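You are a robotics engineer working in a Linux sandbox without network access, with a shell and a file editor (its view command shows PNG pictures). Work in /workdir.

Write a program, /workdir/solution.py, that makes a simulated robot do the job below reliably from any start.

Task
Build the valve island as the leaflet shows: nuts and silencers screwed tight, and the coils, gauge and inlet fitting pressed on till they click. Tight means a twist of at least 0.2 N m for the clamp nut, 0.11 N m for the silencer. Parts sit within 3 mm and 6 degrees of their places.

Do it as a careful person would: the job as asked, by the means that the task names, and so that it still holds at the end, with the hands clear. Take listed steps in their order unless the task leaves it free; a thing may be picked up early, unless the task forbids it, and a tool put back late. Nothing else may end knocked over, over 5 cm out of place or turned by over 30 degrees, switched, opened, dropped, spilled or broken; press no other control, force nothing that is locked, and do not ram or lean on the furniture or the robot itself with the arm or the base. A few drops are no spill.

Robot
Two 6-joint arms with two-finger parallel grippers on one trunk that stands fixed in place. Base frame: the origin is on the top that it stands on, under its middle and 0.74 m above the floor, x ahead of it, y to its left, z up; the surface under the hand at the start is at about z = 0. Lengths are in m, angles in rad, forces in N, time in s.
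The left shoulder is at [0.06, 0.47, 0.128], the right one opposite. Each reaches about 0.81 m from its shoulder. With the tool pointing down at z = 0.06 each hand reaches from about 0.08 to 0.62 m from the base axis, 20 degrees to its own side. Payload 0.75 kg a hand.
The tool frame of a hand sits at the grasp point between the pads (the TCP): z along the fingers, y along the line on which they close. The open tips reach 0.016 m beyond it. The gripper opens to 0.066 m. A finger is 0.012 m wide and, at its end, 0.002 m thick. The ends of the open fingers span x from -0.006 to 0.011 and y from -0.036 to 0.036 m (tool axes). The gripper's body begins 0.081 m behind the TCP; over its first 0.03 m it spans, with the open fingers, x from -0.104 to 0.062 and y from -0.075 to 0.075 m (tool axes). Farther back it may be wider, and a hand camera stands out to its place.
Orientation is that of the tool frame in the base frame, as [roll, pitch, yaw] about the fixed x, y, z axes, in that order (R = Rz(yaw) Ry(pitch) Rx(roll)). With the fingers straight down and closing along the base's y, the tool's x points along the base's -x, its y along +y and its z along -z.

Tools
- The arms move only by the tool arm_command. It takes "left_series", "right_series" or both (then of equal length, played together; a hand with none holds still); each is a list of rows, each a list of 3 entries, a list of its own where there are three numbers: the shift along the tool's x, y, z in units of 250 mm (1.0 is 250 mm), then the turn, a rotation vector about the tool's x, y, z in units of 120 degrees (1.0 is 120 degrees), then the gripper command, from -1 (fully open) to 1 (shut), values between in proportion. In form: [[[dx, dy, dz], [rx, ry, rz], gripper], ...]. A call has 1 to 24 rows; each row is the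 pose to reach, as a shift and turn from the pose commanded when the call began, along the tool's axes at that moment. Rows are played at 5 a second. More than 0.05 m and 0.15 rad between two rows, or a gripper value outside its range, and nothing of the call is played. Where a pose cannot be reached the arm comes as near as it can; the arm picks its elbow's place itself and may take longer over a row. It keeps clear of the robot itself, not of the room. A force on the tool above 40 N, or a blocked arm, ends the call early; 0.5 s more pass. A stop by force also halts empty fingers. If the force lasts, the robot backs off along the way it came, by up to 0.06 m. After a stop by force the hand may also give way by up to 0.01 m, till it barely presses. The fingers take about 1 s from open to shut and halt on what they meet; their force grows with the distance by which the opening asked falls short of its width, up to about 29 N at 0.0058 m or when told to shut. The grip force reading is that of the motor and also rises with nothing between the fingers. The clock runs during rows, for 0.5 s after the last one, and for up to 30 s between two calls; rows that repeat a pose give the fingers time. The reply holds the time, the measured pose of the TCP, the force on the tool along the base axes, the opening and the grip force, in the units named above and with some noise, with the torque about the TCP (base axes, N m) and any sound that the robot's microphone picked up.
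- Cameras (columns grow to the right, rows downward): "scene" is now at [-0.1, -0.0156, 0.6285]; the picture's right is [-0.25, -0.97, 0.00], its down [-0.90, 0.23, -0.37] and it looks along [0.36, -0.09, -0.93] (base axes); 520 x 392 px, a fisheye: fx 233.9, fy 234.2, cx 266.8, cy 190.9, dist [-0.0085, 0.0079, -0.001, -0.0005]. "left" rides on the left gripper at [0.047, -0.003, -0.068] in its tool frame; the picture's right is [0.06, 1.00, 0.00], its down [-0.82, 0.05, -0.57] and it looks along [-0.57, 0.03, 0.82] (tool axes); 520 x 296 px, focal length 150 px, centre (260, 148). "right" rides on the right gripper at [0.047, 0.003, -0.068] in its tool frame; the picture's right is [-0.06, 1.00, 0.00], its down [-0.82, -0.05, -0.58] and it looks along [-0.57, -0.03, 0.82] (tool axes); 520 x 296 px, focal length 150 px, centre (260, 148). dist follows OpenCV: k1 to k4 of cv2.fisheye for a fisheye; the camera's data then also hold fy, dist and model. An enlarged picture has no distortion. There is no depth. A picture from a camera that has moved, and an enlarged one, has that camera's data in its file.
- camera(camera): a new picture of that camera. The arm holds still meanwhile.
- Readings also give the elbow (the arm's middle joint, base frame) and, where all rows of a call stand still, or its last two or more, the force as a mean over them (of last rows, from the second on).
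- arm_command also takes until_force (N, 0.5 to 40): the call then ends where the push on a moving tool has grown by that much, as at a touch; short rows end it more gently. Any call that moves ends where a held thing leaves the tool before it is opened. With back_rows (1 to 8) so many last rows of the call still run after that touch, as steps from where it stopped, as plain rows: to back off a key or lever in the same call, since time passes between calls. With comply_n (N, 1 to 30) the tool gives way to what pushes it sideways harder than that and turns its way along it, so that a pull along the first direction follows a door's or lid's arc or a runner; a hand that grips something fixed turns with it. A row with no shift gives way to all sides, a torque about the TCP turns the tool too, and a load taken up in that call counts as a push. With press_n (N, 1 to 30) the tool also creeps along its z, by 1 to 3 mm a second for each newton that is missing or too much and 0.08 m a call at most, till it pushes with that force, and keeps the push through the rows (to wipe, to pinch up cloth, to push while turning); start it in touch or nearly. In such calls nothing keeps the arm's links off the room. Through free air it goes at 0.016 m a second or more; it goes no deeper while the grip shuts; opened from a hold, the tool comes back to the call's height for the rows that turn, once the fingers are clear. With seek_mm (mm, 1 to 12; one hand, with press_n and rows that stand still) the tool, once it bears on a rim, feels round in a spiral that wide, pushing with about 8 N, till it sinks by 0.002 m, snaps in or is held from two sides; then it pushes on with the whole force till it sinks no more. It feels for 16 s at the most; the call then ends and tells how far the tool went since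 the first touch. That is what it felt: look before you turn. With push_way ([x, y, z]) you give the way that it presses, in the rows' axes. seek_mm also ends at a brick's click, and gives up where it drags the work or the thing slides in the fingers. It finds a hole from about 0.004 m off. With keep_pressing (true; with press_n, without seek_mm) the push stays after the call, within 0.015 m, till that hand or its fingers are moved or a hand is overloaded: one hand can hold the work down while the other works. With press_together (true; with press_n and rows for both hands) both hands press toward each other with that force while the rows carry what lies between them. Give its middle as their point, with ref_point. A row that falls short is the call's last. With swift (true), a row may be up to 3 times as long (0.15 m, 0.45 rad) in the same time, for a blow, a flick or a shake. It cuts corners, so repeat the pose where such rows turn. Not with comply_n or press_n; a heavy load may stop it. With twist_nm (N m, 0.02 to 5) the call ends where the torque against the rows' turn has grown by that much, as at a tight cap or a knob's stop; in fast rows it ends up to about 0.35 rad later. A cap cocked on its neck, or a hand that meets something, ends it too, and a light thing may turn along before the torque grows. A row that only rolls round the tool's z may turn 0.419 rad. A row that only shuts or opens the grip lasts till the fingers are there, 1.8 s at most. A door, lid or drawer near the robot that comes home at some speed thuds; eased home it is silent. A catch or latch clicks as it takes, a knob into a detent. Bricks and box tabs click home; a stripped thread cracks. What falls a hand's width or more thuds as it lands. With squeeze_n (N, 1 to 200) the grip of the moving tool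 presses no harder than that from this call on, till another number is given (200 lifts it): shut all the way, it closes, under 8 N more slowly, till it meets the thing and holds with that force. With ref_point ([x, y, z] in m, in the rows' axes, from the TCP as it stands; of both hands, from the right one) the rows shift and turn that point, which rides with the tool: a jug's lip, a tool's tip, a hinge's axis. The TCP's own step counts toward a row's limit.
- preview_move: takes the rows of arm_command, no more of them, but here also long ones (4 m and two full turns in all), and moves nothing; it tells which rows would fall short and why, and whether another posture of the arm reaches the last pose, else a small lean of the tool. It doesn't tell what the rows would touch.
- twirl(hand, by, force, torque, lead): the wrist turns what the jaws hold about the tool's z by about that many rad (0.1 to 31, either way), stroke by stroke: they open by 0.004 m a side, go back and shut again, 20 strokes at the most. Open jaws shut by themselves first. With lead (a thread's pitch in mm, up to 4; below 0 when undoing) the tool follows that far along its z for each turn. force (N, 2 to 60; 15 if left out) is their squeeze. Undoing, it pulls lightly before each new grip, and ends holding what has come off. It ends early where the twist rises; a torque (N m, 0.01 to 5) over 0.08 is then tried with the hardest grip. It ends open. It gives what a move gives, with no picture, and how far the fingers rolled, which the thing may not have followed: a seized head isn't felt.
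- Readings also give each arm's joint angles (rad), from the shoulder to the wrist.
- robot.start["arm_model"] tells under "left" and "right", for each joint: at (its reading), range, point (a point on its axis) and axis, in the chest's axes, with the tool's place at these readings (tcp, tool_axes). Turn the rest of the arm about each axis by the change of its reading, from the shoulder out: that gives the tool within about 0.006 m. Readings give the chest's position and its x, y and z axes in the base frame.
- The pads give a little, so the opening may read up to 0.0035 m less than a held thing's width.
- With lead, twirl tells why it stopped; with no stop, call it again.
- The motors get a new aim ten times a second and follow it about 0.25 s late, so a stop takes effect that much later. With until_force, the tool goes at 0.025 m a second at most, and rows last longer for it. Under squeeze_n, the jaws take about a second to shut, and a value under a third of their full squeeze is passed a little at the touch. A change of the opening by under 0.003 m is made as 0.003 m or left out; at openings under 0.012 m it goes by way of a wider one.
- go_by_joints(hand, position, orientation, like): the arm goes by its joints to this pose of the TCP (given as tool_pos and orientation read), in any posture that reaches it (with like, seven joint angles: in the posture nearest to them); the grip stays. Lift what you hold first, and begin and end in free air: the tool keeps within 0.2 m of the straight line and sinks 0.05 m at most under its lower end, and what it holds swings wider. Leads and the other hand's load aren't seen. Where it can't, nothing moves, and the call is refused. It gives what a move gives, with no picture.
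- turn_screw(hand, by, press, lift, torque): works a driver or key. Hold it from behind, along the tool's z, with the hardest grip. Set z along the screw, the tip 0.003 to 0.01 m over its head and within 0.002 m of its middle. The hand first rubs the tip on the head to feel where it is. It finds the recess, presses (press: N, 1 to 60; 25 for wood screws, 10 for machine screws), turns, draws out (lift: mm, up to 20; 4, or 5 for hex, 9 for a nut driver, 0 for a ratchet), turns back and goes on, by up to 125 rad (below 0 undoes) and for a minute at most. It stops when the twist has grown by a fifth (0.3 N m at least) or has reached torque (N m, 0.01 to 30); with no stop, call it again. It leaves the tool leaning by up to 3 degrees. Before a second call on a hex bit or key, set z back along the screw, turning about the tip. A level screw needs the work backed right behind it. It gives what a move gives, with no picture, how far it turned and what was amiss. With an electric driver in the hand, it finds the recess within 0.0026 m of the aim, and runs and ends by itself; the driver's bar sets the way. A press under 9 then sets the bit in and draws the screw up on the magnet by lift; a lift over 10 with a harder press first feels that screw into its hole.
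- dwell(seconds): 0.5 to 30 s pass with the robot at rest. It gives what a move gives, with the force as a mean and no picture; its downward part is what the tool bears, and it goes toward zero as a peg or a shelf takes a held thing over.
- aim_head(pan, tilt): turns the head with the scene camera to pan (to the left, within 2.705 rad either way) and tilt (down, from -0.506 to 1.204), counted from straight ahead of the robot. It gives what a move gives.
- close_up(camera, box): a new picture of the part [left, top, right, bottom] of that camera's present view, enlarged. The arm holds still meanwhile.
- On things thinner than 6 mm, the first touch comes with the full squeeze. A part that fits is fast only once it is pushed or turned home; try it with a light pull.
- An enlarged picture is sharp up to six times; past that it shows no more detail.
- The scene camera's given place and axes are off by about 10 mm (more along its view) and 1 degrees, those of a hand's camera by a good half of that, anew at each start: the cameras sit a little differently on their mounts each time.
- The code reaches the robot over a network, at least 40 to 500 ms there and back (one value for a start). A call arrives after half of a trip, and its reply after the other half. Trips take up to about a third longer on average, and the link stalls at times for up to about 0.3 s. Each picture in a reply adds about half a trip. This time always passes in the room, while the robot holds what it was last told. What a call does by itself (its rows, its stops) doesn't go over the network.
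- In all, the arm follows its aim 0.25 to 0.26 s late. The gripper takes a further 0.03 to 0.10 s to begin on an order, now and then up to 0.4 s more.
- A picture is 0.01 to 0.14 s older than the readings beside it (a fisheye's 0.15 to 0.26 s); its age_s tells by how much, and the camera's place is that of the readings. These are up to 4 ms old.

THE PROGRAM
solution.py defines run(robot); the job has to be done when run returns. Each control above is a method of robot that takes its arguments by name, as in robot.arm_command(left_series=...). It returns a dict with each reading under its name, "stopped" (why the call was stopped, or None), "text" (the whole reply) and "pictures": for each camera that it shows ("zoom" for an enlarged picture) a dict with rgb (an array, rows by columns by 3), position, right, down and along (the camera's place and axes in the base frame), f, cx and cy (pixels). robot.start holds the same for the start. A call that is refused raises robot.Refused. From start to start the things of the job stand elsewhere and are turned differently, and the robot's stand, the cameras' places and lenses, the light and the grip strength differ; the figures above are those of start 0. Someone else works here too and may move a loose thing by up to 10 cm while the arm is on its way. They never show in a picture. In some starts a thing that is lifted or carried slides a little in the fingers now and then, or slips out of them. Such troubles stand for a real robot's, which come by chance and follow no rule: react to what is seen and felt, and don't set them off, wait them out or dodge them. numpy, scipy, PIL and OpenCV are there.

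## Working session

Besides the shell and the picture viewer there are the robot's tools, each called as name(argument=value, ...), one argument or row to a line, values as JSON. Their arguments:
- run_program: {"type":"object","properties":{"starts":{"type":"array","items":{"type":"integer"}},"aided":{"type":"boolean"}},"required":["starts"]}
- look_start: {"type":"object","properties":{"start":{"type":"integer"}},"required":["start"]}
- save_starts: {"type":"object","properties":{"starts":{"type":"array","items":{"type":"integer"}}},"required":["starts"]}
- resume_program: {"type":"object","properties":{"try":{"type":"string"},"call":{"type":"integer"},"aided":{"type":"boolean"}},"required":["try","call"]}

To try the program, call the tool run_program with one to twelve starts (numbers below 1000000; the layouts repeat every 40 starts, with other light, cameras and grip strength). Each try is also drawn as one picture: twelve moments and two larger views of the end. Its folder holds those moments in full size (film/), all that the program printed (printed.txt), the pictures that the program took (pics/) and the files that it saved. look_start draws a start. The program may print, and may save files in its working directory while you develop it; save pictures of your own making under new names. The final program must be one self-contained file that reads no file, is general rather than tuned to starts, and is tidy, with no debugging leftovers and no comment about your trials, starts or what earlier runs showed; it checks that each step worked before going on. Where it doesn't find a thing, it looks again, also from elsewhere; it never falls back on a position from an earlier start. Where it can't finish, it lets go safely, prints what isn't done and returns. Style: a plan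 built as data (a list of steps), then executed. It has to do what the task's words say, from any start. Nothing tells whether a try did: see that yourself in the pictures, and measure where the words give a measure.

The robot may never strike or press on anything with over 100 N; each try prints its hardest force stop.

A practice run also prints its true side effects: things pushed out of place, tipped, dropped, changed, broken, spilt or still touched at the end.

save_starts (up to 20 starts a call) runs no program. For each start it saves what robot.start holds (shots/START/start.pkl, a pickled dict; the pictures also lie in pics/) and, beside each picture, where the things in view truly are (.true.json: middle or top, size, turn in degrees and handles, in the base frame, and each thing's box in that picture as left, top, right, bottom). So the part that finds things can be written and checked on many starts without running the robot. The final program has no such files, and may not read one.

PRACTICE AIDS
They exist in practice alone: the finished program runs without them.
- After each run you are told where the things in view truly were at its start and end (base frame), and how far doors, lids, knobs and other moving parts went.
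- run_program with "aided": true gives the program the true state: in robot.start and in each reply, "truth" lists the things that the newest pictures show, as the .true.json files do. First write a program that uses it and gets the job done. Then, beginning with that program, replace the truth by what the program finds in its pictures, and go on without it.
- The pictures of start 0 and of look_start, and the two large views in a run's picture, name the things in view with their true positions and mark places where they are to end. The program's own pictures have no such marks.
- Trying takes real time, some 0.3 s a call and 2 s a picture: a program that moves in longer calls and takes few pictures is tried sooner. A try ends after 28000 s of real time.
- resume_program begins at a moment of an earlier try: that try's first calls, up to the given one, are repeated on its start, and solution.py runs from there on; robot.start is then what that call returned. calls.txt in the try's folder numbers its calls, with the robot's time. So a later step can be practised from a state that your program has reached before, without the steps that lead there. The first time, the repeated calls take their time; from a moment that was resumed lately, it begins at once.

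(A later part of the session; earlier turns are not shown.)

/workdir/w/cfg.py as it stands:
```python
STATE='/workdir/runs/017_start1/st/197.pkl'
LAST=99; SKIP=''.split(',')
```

```bash
cd /workdir; ls; wc -l src/*; cat b.sh; cat build.sh; cat w/res.py; ls w; ls runs
```

```text
__pycache__
b.sh
build.sh
pics
runs
shots
solution.py
src
start0
w
   127 src/10_geometry.py
   239 src/20_shapes.py
   202 src/30_parts.py
   383 src/40_vision.py
   253 src/50_bench.py
   281 src/60_arm.py
   290 src/70_planning.py
   190 src/80_observer.py
   348 src/85_worker.py
    19 src/90_run.py
    45 src/95_dev.py
  2377 total
#!/bin/bash
# b.sh [RUN CALL [LAST [SKIP]]]
cd /workdir; if [ -n "$1" -a "$1" != - ]; then d=$(ls -d runs/$1* | head -1); echo "STATE='/workdir/$d/st/$2.pkl'"; else echo "STATE=None"; fi > w/cfg.py
echo "LAST=${3:-99}; SKIP='$4'.split(',')" >> w/cfg.py; ./build.sh dev w/cfg.py w/res.py; date
#!/bin/bash
# build.sh final | dev [extra files]
cd /workdir
if [ "$1" = final ]; then cat src/[1-8]*.py src/90*.py | grep -v '#dev$' > solution.py; else shift; cat src/[1-9]*.py "$@" > solution.py; fi
python3 -m py_compile solution.py && wc -l solution.py
def work(worker):
    global MOST_TRIES
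    MOST_TRIES=6; fails=0
    for k in range(getattr(DEV,'step',0),len(PLAN)):
        step=PLAN[k]
        if step.part in SKIP: continue
        if not worker.install(step):
            print("not done:", step.part); fails+=1
            if worker.hold is not None or fails>1: break
        DEV.step=k+1; DEV.save(worker)
        if k>=LAST: break
    for arm in worker.arms: worker.park(arm)
_run=run
def run(robot):
  try: work(DEV.load(robot,STATE)) if STATE else _run(robot)
  except Exception: DEV.say(traceback.format_exc()); print(traceback.format_exc())
a.png
b.png
ba.py
ba2.py
base.py
benches
c.png
c1.py
c2.py
cal1.py
cal2.py
cal3.py
cal4.py
cal5.py
cal6.py
cfg.py
cu.pkl
dbg
dbg.py
ed.py
full.py
j1.py
kin0.py
lay.py
lg.sh
lib.py
lm.py
log.txt
mkb.py
mont.py
o.txt
off.py
p1.py
p2.py
p3.py
p4.py
p5.py
prof
q1.py
r0.png
res.py
s1.py
s2.py
sh.py
sv.py
sv1.py
sv2.py
sv3.py
t1.py
t2.py
t3.py
t4.py
t5.py
t6.py
t7.py
t8.py
t9.py
top.py
v1.py
v2.py
v3.py
v4.py
v5.py
v6.py
v7.py
vis0.py
x1.py
x2.py
x3.py
x4.py
x5.py
x6.py
xc.py
003_start1
004_start1
005_start1
006_start15
006_start29
006_start34
006_start7
007_start15
008_start1
009_start1
010_start1
011_start1
012_start1
013_start1
014_start1
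015_start1
016_start1
017_start1
018_start1
999
```

```bash
cd /workdir; cat src/10_geometry.py src/20_shapes.py src/30_parts.py
```

```text
"""Builds the valve island with two arms, guided by the head camera and the hand cameras."""
import copy
import itertools
from dataclasses import dataclass, field

import cv2
import numpy as np
from scipy.optimize import least_squares
from scipy.spatial import ConvexHull, cKDTree
from scipy.spatial.transform import Rotation

MM = 1e-3
DEG = np.pi / 180
EX, EY, EZ = np.eye(3)


# ---------------------------------------------------------------- rigid motions

def rot(vector):
    return cv2.Rodrigues(np.asarray(vector, float))[0]


def rotvec(R):
    return Rotation.from_matrix(R[:3, :3]).as_rotvec()


def pose(R=None, p=(0, 0, 0)):
    T = np.eye(4)
    T[:3, 3] = p
    if R is not None:
        T[:3, :3] = R
    return T


def shift(x=0.0, y=0.0, z=0.0):
    return pose(None, (x, y, z))


def spin(angle, axis=EZ):
    return pose(rot(axis * angle))


def inv(T):
    return pose(T[:3, :3].T, -T[:3, :3].T @ T[:3, 3])


def apply(T, points):
    return np.asarray(points) @ T[:3, :3].T + T[:3, 3]


def twist(x):
    return pose(rot(x[3:]), x[:3])


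def untwist(T):
    return np.r_[T[:3, 3], rotvec(T)]


def unit(v):
    return v / (np.linalg.norm(v, axis=-1, keepdims=True) + 1e-12)


def norm(v):
    return float(np.linalg.norm(v))


def wrap(angle, period=2 * np.pi):
    return (angle + period / 2) % period - period / 2


def gap(A, B):
    """Distance and angle between two poses."""
    return norm(A[:3, 3] - B[:3, 3]), norm(rotvec(A[:3, :3].T @ B[:3, :3]))


def swing(a, b):
    """The smallest rotation that takes direction a to direction b."""
    axis = np.cross(a, b)
    return rot(unit(axis) * np.arctan2(norm(axis), np.dot(a, b)))


def pointing_down(yaw, lean=0.0):
    """Tool axes with the fingers down, leaning forward along the yaw by the given angle."""
    return rot(EZ * yaw) @ rot(-EY * lean) @ np.diag([-1.0, 1.0, -1.0])


# ---------------------------------------------------------------- arm kinematics

UPPER, ELBOW_SET, FORE, HAND = 0.30594, 0.1974, 0.3, 0.1997
JOINT_LOW = np.array([-3.054, -1.815, 0.035, -3.054, -1.833, -3.054])
JOINT_HIGH = np.array([3.054, 1.222, 3.107, 3.054, 2.199, 3.054])
TOOL_AXES = np.array([[0.0, 0, 1], [0, 1, 0], [-1, 0, 0]])


def forward(shoulder, q, full=False):
    """Tool pose for joint angles; with full also the Jacobian, the elbow and the wrist."""
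    R1 = rot(EZ * q[0])
    R3 = R1 @ rot(EY * (q[1] + q[2] - np.pi / 2))
    R4 = R3 @ rot(EX * q[3])
    R5 = R4 @ rot(EY * q[4])
    elbow = shoulder + R1 @ [UPPER * np.sin(q[1] + ELBOW_SET), 0, UPPER * np.cos(q[1] + ELBOW_SET)]
    wrist = elbow + FORE * R3[:, 0]
    T = pose(R5 @ rot(EX * q[5]) @ TOOL_AXES, wrist + HAND * R5[:, 0])
    if not full:
        return T
    axes = np.array([EZ, R1[:, 1], R1[:, 1], R3[:, 0], R4[:, 1], R5[:, 0]])
    levers = T[:3, 3] - np.array([shoulder, shoulder, elbow, wrist, wrist, wrist])
    return T, np.vstack([np.cross(axes, levers).T, axes.T]), elbow, wrist


def inverse(shoulder, T):
    """Elbow-up joint angles for one tool pose or a stack of them; NaN where out of reach."""
    T = np.asarray(T)
    w = T[..., :3, 3] - HAND * T[..., :3, 2] - shoulder
    q1, r, h = np.arctan2(w[..., 1], w[..., 0]), np.hypot(w[..., 0], w[..., 1]), w[..., 2]
    d = np.hypot(r, h)
    with np.errstate(invalid="ignore"):
        lean = np.arctan2(r, h) - np.arccos((UPPER ** 2 + d ** 2 - FORE ** 2) / (2 * UPPER * d))
    pitch = np.arctan2(UPPER * np.cos(lean) - h, r - UPPER * np.sin(lean))
    c1, s1, c, s = np.cos(q1), np.sin(q1), np.cos(pitch), np.sin(pitch)
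    R3t = np.stack([np.stack([c1 * c, s1 * c, -s], -1), np.stack([-s1, c1, 0 * c1], -1),
                    np.stack([c1 * s, s1 * s, c], -1)], -2)
    W = R3t @ T[..., :3, :3] @ TOOL_AXES.T
    q2 = lean - ELBOW_SET
    return np.stack([q1, q2, pitch + np.pi / 2 - q2, np.arctan2(W[..., 1, 0], -W[..., 2, 0]),
                     np.arccos(np.clip(W[..., 0, 0], -1, 1)), np.arctan2(W[..., 0, 1], W[..., 0, 2])], -1)


# ---------------------------------------------------------------- shapes

BLUE, RED, BRASS, SINTER, GREEN, BLACK, STEEL = range(7)
FACES = 14


def circle(n, start=0.0):
    a = start + np.arange(n) * 2 * np.pi / n
    return np.c_[np.cos(a), np.sin(a), np.zeros(n)]


def ball(centre, radius):
    return centre + np.vstack([np.eye(3), -np.eye(3), circle(4, np.pi / 4)]) * radius


def table_of(*columns):
    """Rows made of the first array and further vectors or numbers, repeated as needed."""
    n = len(columns[0])
    return np.hstack([np.broadcast_to(c, (n, np.shape(c)[-1] if np.ndim(c) else 1)) for c in columns])


class Shape:
    """A body of convex pieces, described in millimetres and kept in metres.

    edge:  point, direction, the two face normals, weight, paint
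    rod:   point on the axis of a round piece, axis, radius, taper, weight, paint
    skin:  point, normal, area, paint
    solid: the half-spaces of each piece
    pieces: the corners of each piece
    """

    def __init__(self, step=2.0, rolls=False):
        self.step, self.rolls = step, rolls     # one that rolls may lie at any turn about its z
        self.edge, self.rod, self.skin = np.zeros((0, 14)), np.zeros((0, 10)), np.zeros((0, 8))
        self.solid, self.pieces = np.zeros((0, FACES, 4)), []

    def spread(self, length, least=1):
        n = max(least, int(length / self.step + 0.44))
        return (np.arange(n)[:, None] + 0.5) / n

    def add_edge(self, points, direction, a, b, length, paint):
        rows = table_of(points * MM, direction, a, b, length / len(points), paint)
        self.edge = np.vstack([self.edge, rows])

    def add_skin(self, points, normal, area, paint):
        if len(points):
            self.skin = np.vstack([self.skin, table_of(points * MM, normal, area / len(points), paint)])

    def add_solid(self, normals, offsets, corners):
        self.pieces.append(np.vstack(corners) * MM)
        planes = np.c_[normals, np.asarray(offsets) * MM]
        self.solid = np.concatenate([self.solid, planes[None, np.arange(FACES) % len(planes)]])

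    def line(self, a, b, na, nb, paint):
        a, b = np.asarray(a, float), np.asarray(b, float)
        self.add_edge(a + (b - a) * self.spread(norm(b - a), 2), unit(b - a), na, nb, norm(b - a), paint)
        return self

    def lids(self, corners, normals, offsets, z0, z1, paint):
        low, size = corners.min(0), np.ptp(corners, axis=0)
        x, y = np.meshgrid(low[0] + size[0] * self.spread(size[0], 2), low[1] + size[1] * self.spread(size[1], 2))
        grid = np.c_[x.ravel(), y.ravel(), np.zeros(x.size)]
        inside = (grid @ normals.T <= offsets).all(1)
        for z, up in ((z0, -EZ), (z1, EZ)):
            self.add_skin(grid[inside] + EZ * z, up, size[0] * size[1] * inside.mean(), paint)

    def prism(self, corners, z0, z1, paint):
        sides = np.roll(corners, -1, 0) - corners
        normals = unit(np.cross(sides, EZ))
        offsets = (normals * corners).sum(1)
        for i, (a, side, n) in enumerate(zip(corners, sides, normals)):
            self.line(a + EZ * z1, a + side + EZ * z1, n, EZ, paint)
            self.line(a + EZ * z0, a + side + EZ * z0, n, -EZ, paint)
            self.line(a + EZ * z0, a + EZ * z1, n, normals[i - 1], paint)
            wall = (a + side * self.spread(norm(side)))[:, None] + EZ * (z0 + (z1 - z0) * self.spread(z1 - z0))
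            self.add_skin(wall.reshape(-1, 3), n, norm(side) * (z1 - z0), paint)
        self.lids(corners, normals, offsets, z0, z1, paint)
        self.add_solid(np.vstack([normals, EZ, -EZ]), np.r_[offsets, z1, -z0], [corners + EZ * z0, corners + EZ * z1])
        return self

    def box(self, size, z0, z1, paint, at=(0, 0)):
        corners = np.array([[-1, -1], [1, -1], [1, 1], [-1, 1]]) * size / 2 + at
        return self.prism(np.c_[corners, np.zeros(4)], z0, z1, paint)

    def polygon(self, sides, radius, z0, z1, paint):
        return self.prism(circle(sides) * radius, z0, z1, paint)

    def ring(self, centre, radius, up, paint, rim=False):
        out = circle(len(self.spread(2 * np.pi * radius, 8)))
        self.add_edge(centre + out * radius, np.cross(EZ, out), up, out if rim else up, 2 * np.pi * radius, paint)

    def round(self, radius, z0, z1, paint, at=(0, 0), tip=None, rims=(True, True)):
        """A cylinder or, with the radius of its tip, a cone."""
        tip = radius if tip is None else tip
        centre, t = np.array([*at, 0.0]), self.spread(z1 - z0)
        for shown, z, r, up in zip(rims, (z0, z1), (radius, tip), (-EZ, EZ)):
            if shown:
                self.ring(centre + EZ * z, r, up, paint, rim=True)
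        spine, radii = centre + EZ * (z0 + (z1 - z0) * t), radius + (tip - radius) * t
        rows = table_of(spine * MM, EZ, radii * MM, (tip - radius) / (z1 - z0), (z1 - z0) / len(t), paint)
        self.rod = np.vstack([self.rod, rows])
        out = circle(len(self.spread(2 * np.pi * radius, 6)))
        wall = (spine[:, None] + radii[:, None] * out).reshape(-1, 3)
        self.add_skin(wall, np.tile(out, (len(t), 1)), np.pi * (radius + tip) * (z1 - z0), paint)
        out = circle(12)
        offsets = out @ centre + 0.96 * min(radius, tip)
        self.lids(centre + out * min(radius, tip), out, offsets, z0, z1, paint)
        ends = [centre + out * radius + EZ * z0, centre + out * tip + EZ * z1]
        self.add_solid(np.vstack([out, EZ, -EZ]), np.r_[offsets, z1, -z0], ends)
        return self

    def disc(self, radius, z, paint, at=(0, 0), up=EZ):
        """A round mark or hole in a flat face."""
        centre = np.array([*at, z], float)
        self.ring(centre, radius, up, paint)
        self.skin[(np.linalg.norm(self.skin[:, :3] / MM - centre, axis=1) < radius) & (self.skin[:, 3:6] @ up > 0.9), 7] = paint
        return self

    def hull(self, corners):
        """A piece that only hides and collides."""
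        planes = np.unique(ConvexHull(corners).equations.round(5), axis=0)
        self.add_solid(planes[:, :3], -planes[:, 3], [corners])
        return self

    @staticmethod
    def union(members):
        """One shape made of (shape, pose) pairs."""
        whole = Shape()
        for name, vectors in (("edge", 4), ("rod", 2), ("skin", 2)):
            blocks = [getattr(whole, name)]
            for shape, T in members:
                rows = getattr(shape, name).copy()
                for k in range(0, 3 * vectors, 3):
                    rows[:, k:k + 3] = rows[:, k:k + 3] @ T[:3, :3].T
                rows[:, :3] += T[:3, 3]
                blocks.append(rows)
            setattr(whole, name, np.vstack(blocks))
        whole.solid = np.concatenate([whole.solid] + [moved_solids(shape.solid, T) for shape, T in members])
        whole.pieces = [apply(T, piece) for shape, T in members for piece in shape.pieces]
        return whole

    @property
    def cloud(self):
        return np.vstack([self.edge[:, :3], self.skin[:, :3]])

    def outline(self, eye, up):
        """Edges that face the eye: point, direction, outward direction (zero inside the outline), weight, paint."""
        e = self.edge
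        sight = unit(eye - e[:, :3])
        a, b = (sight * e[:, 6:9]).sum(1), (sight * e[:, 9:12]).sum(1)
        fold = 1 - (e[:, 6:9] * e[:, 9:12]).sum(1)
        border = np.minimum(a, b) < 0.06
        weight = e[:, 12] * np.where(border | (fold < 1e-3), 1, 0.6 * fold)
        weight *= np.where(mirrors_bench(e[:, 13], np.maximum(e[:, 6:9] @ up, e[:, 9:12] @ up)), 0.4, 1)
        rows = np.c_[e[:, :6], (e[:, 6:9] + e[:, 9:12]) * (border & (fold > 1e-3))[:, None], weight, e[:, 13]]
        blocks = [rows[(np.maximum(a, b) > 0.06) & (weight > 0)]]
        r = self.rod
        height = ((eye - r[:, :3]) * r[:, 3:6]).sum(1, keepdims=True)
        across = eye - r[:, :3] - height * r[:, 3:6]
        cos = (r[:, 6:7] + r[:, 7:8] * height) / (np.linalg.norm(across, axis=1, keepdims=True) + 1e-9)
        across = unit(across)
        for side in (-1, 1):
            out = cos * across + side * np.sqrt(np.clip(1 - cos ** 2, 0, 1)) * np.cross(r[:, 3:6], across)
            rows = np.c_[r[:, :3] + out * r[:, 6:7], unit(r[:, 3:6] + out * r[:, 7:8]), out, r[:, 8:]]
            blocks.append(rows[np.abs(cos[:, 0]) < 0.7])
        return np.vstack(blocks)

    def surface(self, eye, up):
        """Skin that faces the eye: point, apparent area, paint."""
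        facing = (unit(eye - self.skin[:, :3]) * self.skin[:, 3:6]).sum(1)
        area = self.skin[:, 6] * facing * np.where(mirrors_bench(self.skin[:, 7], self.skin[:, 3:6] @ up), 0.1, 1)
        return np.c_[self.skin[:, :3], area, self.skin[:, 7]][facing > 0.15]


def mirrors_bench(paint, rise):
    """Bare metal that does not face upward takes on the colour of the bench."""
    return (paint == STEEL) & (rise < 0.45)


def moved_solids(solids, T):
    normals = solids[..., :3] @ T[:3, :3].T
    return np.concatenate([normals, (solids[..., 3] + normals @ T[:3, 3])[..., None]], -1)


def hidden(solids, eye, points, grow=-0.15 * MM):
    """Which points have one of the solids between them and the eye."""
    if not len(solids) or not len(points):
        return np.zeros(len(points), bool)
    normals = solids[..., :3].transpose(1, 0, 2).astype(np.float32)
    room = (solids[..., 3].T + grow - normals @ eye).astype(np.float32)[..., None]
    rate = normals @ (points - eye).T.astype(np.float32)
    t = room / np.where(rate == 0, 1e-12, rate)
    return (np.where(rate < 0, t, 0).max(0).clip(0) < np.where(rate >= 0, t, 1).min(0).clip(None, 1)).any(0)


def distance_to(solids, points):
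    """How far each point is outside the nearest solid (at least); negative inside."""
    return (solids[..., :3] @ points.T - solids[..., 3:]).max(1).min(0, initial=1.0)


def mirrored(corners):
    return [np.array(corners, float) * (1, side, 1) for side in (-1, 1)]


def cuboid(xs, ys, zs):
    return np.array(list(itertools.product(xs, ys, zs)), float)


FINGER = np.array([(-1.5, 0, 15.6), (9, 0, 15.6), (-1.5, 2.3, 15.6), (9, 2.3, 15.6), (-28, 6, -50), (31, 6, -50),
                   (-28, 29, -50), (23, 29, -50), (-28, 6, -80), (31, 6, -80), (-28, 29, -80), (23, 29, -80)])
PALM = [cuboid((-25, 28), (-76, 76), (-104, -78)), cuboid((-35, 35), (-35, 35), (-230, -100)),
        cuboid((25, 64), (-12, 12), (-95, -70)), cuboid((-104, -30), (-24, 24), (-145, -100))]
FINGER_SHAPES = [Shape().hull(corners) for corners in mirrored(FINGER)]
PALM_SOLIDS = np.concatenate([Shape().hull(corners).solid for corners in PALM])


def finger_solids(opening):
    return np.concatenate([moved_solids(f.solid, shift(y=side * opening / 2)) for f, side in zip(FINGER_SHAPES, (-1, 1))])


def hand_pieces(opening):
    return [corners * MM for corners in mirrored(FINGER + EY * opening / 2 / MM) + PALM]


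def hand_corners(opening):
    return np.vstack(hand_pieces(opening))


def finger_edges(opening):
    """The three edges of each fingertip that its own camera sees well."""
    shape, n = Shape(1.5), unit(EX - EZ)
    for side in (-1, 1):
        y, flip = opening / 2 / MM, np.array([1, side, 1])
        for a, b in (((8.6, y, 15.3), (-1, y, 15.3)), ((-1, y, 15.3), (-21.2, y + 5.6, -40)),
                     ((8.6, y + 2.1, 15.3), (15.8, y + 17.2, -20))):
            shape.line(a * flip, b * flip, n, n, BLACK)
    return shape


# ---------------------------------------------------------------- the things of the job
# The manifold's frame: x to the right as seen from its label, y to the rear, origin on its top face.

STATIONS = (-60, -20, 20, 60)
STUDS = ((-92, -14), (92, -14))
REAR_PORTS = ((-137.2, 17.6), (137.2, 17.6))
FRONT_PORTS = ((-137.5, -19.1), (137.5, -19.1))
HOLDER_HOLES = ((-75, 4.9), (-25, 4.9), (25, 4.15), (75, 4.15))
MANIFOLD_TOP, RACK_TOP, HOLDER_TOP = 32, 14, 18


def manifold_shape():
    s = Shape(4).box((310.7, 69.3), -26, 0, STEEL).box((348, 70), -MANIFOLD_TOP, -26, BLACK)
    s.edge[s.edge[:, 2] < -MM, 12] = 0      # its lower edges lie in shadow
    for rear, front, stud in zip(REAR_PORTS, FRONT_PORTS, STUDS):
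        s.disc(5.2, 0, STEEL, rear).disc(4, 0, STEEL, front).round(2.7, 0, 60, STEEL, stud)
    for x in STATIONS:
        for y in (-10, 0, 10):
            s.disc(2.35, 0, BLACK, (x, y))
        for y in (-21, 21):
            s.round(2.9, 0, 14.6, STEEL, (x, y), rims=(True, False)).round(2.9, 14.6, 16.2, STEEL, (x, y), 1.7, (False, True))
    return s


def holder_shape():
    s = Shape(4).box((196, 36.4), -HOLDER_TOP, 0, BLACK)
    for x, radius in HOLDER_HOLES:
        s.disc(radius, 0, BLACK, (x, 0))
    return with_tabs(s, 29, -HOLDER_TOP)


def rack_shape():
    return with_tabs(Shape(4).box((178, 42), -RACK_TOP, 0, BLACK), 32, -RACK_TOP)


def with_tabs(shape, y, z):
    for side in (-1, 1):
        shape.box((22, 22), z, z + 3, STEEL, (0, side * y)).round(5, z + 3, z + 7, STEEL, (0, side * y))
    return shape


def valve_shape(paint):
    return (Shape(2.5).box((24, 58), 0, 32, paint).round(4.5, 32, 53.5, BRASS, (0, 15), rims=(True, False))
            .round(4.5, 53.5, 55, BRASS, (0, 15), tip=3, rims=(False, True)))


def plate_shape(size, height, paint, holes, step):
    s = Shape(step).box(size, 0, height, paint)
    for at, radius in holes:
        s.disc(radius, height, BLACK, at).disc(radius, 0, BLACK, at, -EZ)
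    return s


def seal_shape():
    holes = [((0, y), 2.65) for y in (-10, 0, 10)] + [((0, y), 3.3) for y in (-21, 21)]
    return plate_shape((24, 56), 6, GREEN, holes, 2.2)


def bar_shape():
    return plate_shape((208, 18), 10, STEEL, [((x, 0), 3.6) for x, _ in STUDS], 3)


def coil_shape():
    return Shape().box((23, 23), 0, 26, BLACK).disc(7.7, 26, STEEL).disc(4.8, 26, BLACK).disc(4.8, 0, BLACK, up=-EZ)


def nut_shape():
    return (Shape().round(8, 0, 5, BRASS, rims=(True, False)).polygon(12, 13, 5, 15, BRASS)
            .disc(3.25, 15, BLACK).disc(3.25, 0, BLACK, up=-EZ))


def gauge_shape():
    return (Shape(rolls=True).round(3.9, 0, 12, STEEL, rims=(True, False)).round(6, 12, 20.5, BRASS, rims=(True, False))
            .round(16, 20.5, 35.2, BLACK).round(14.4, 35.2, 36, STEEL, rims=(False, True)).disc(1.55, 36.7, BLACK))


def fitting_shape():
    return (Shape(1.5, rolls=True).round(3, 0, 1.3, STEEL, tip=3.9, rims=(True, False))
            .round(3.9, 1.3, 11, STEEL, rims=(False, False)).polygon(6, 8.5, 11, 19.5, STEEL)
            .round(7, 19.5, 29.6, STEEL, rims=(False, False)).round(7, 29.6, 33.1, BLUE).disc(3.9, 33.1, BLACK))


def silencer_shape():
    return (Shape(1.8, rolls=True).round(3.7, 0, 2.8, BRASS, tip=4.4, rims=(True, False))
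            .round(4.6, 2.8, 8, BRASS, rims=(False, False)).polygon(6, 11, 8, 16, BRASS)
            .round(9, 16, 44, SINTER, rims=(False, False)).round(9, 44, 47, SINTER, tip=6.7, rims=(False, True)))


def pinches(points, axes, width, depths, cost=0.0):
    """Ways to hold a part: a point of it between the pads, the closing axis, the width, the point's z in the tool."""
    return [(np.array(point) * MM, axis, width * MM, depth * MM, cost + 0.1 * i + 0.25 * k)
            for i, point in enumerate(points) for axis in axes for k, depth in enumerate(depths)]


@dataclass(eq=False)
class Kind:
    """A sort of part. Its frame has z up as it is installed, and the origin under its middle."""
    name: str
    shape: Shape
    paint: int          # the colour by which it is first noticed
    rests: list         # directions of its own that may point down when it lies still; the usual one first
    holds: list
    turns: int = 1      # it looks the same after this share of a turn about z
    flips: bool = False  # it is the same upside down
    dial: bool = False  # its needle, which points along x, tells how it is turned

    def __post_init__(self):
        self.cloud = self.shape.cloud
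        self.corners = self.cloud[ConvexHull(self.cloud).vertices]
        self.centre = EZ * self.cloud[:, 2].max() / 2
        self.radius = np.linalg.norm(self.corners - self.centre, axis=1).max()
        self.area = self.shape.skin[self.shape.skin[:, 7] == self.paint, 6].sum() / 6
        flips = [np.eye(4)] + [pose(rot(EX * np.pi), 2 * self.centre)] * self.flips
        self.symmetries = [spin(2 * np.pi * k / self.turns) @ F for F in flips for k in range(1 if self.dial else self.turns)]

    def resting(self, down, yaw, spot):
        """Its pose when it rests with that direction down and its middle over the spot."""
        down = unit(np.asarray(down, float))
        R = rot(EZ * yaw) @ (rot(EX * np.pi) if down[2] > 0.999 else swing(down, -EZ))
        height = ((self.corners - self.centre) @ down).max()
        return pose(R, np.asarray(spot) + EZ * height - R @ self.centre)

    def lowest(self, T):
        """The height of what it rests on; the corners of a hexagon on a round body do not count."""
        return apply(T, self.corners)[:, 2].min() + 1.2 * MM * (self.turns == 6 and abs(T[2, 2]) < 0.5)

    def nearest(self, T, to):
        """Of the poses that look like T, the one turned least from another."""
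        return max((T @ S for S in self.symmetries), key=lambda U: np.trace(U[:3, :3].T @ to[:3, :3]))


ALL_ROUND, ABOUT_X = circle(12)[:6], circle(24)[[0, 1, -1]]
VALVE_RESTS = [-EZ, EX, -EX, EY, -EY, (0, -0.49, 0.87)]
VALVE_HOLDS = (pinches([(0, y, 22) for y in (0, 7, -7, 14)], [EX], 24, (4, 11))
               + pinches([(0, 0, 22)], [EY], 58, (4, 11), 1.5) + pinches([(0, -12, 16)], [EZ], 32, (7, 11), 1.0))
KINDS = {k.name: k for k in (
    Kind("blue valve", valve_shape(BLUE), BLUE, VALVE_RESTS, VALVE_HOLDS),
    Kind("red valve", valve_shape(RED), RED, VALVE_RESTS, VALVE_HOLDS),
    Kind("silver valve", valve_shape(STEEL), STEEL, VALVE_RESTS, VALVE_HOLDS),
    Kind("seal plate", seal_shape(), GREEN, [-EZ, EX],
         pinches([(0, y, 3) for y in (0, 8, -8, 15, -15)], [EX], 24, (13.2, 14.5)) + pinches([(0, 0, 3)], [EY], 56, (13.2,), 1.5)
         + pinches([(0, 0, 3)], [EZ], 6, (7,), 1.0), 2, True),
    Kind("clamp bar", bar_shape(), STEEL, [-EZ, EY],
         pinches([(x, 0, 5) for x in (0, 12, -12, 38, -38)], [EY], 18, (11.8, 13.5)) + pinches([(0, 0, 5)], [EZ], 10, (9,), 1.0), 2, True),
    Kind("clamp nut", nut_shape(), BRASS, [-EZ, EZ, circle(12, np.pi / 12)[0]],
         pinches([(0, 0, 10)], circle(12, np.pi / 12)[:6], 25.1, (8.5, 12)), 12),
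    Kind("coil", coil_shape(), BLACK, [-EZ, EZ, EX], pinches([(0, 0, 17), (0, 0, 10)], [EX, EY], 23, (5, 10)), 4),
    Kind("silencer", silencer_shape(), SINTER, [EY, EZ],
         pinches([(0, 0, 33), (0, 0, 24)], ALL_ROUND, 18, (4, 8, 11)) + pinches([(0, 0, 12)], ABOUT_X, 20, (9, 11), 2)
         + pinches([(0, 0, 33), (0, 0, 24)], ABOUT_X[1:], 18, (11,), 1) + pinches([(0, 0, 1.5)], [EX], 9, (9,), 4), 6),
    Kind("gauge", gauge_shape(), BLACK, [-EZ, EZ, EY, (0, 0.85, -0.52)], pinches([(0, 0, 28)], ALL_ROUND, 32, (6, 10)), 24, dial=True),
    Kind("inlet fitting", fitting_shape(), BLUE, [EY, -EZ, EZ],
         pinches([(0, 0, 26)], ALL_ROUND, 14, (7, 10, 12)) + pinches([(0, 0, 26)], ABOUT_X[1:], 14, (12,), 1)
         + pinches([(0, 0, 4)], [EX], 7.8, (10.5,), 4), 6),
)}
MANIFOLD, HOLDER, RACK = manifold_shape(), holder_shape(), rack_shape()


@dataclass(eq=False)
class Part:
    """One real part and where it is believed to be."""
    kind: Kind
    T: np.ndarray
    score: float = 1.0

    @property
    def middle(self):
        return apply(self.T, self.kind.centre)


@dataclass(frozen=True)
class Step:
    """A part to install: its seat on the manifold (mm), the way it slides to it, and how it is made fast."""
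    part: str
    seat: tuple
    slide: float
    finish: str = "lay"     # "lay", "press" or "screw"
    yaw: float = 0.0
    torque: float = 0.0     # the least twist that counts as tight
    thread: float = 0.0     # the share of the slide that it has to be screwed
    in_port: bool = False   # it can stand in its port while the hand takes a new hold

    @property
    def kind(self):
        return KINDS[self.part]

    @property
    def T(self):
        return shift(*np.multiply(self.seat, MM)) @ spin(self.yaw * DEG)


PLAN = (
    [Step("silencer", (*port, -8), 8, "screw", torque=0.11, thread=7, in_port=True) for port in REAR_PORTS]
    + [Step("seal plate", (x, 0, 0), 16.3) for x in STATIONS]
    + [Step(f"{colour} valve", (x, 0, 6), 10.3) for colour, x in zip(("blue", "red", "blue", "silver"), STATIONS)]
    + [Step("clamp bar", (0, -14, 38), 22)]
    + [Step("clamp nut", (*stud, 48), 12, "screw", torque=0.2, thread=10) for stud in STUDS]
    + [Step("coil", (x, 15, 38), 23, "press") for x in STATIONS]
    + [Step("gauge", (*FRONT_PORTS[0], -12), 12, "press", yaw=225, in_port=True),
       Step("inlet fitting", (*FRONT_PORTS[1], -11), 11, "press", yaw=90, in_port=True)]
)
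```

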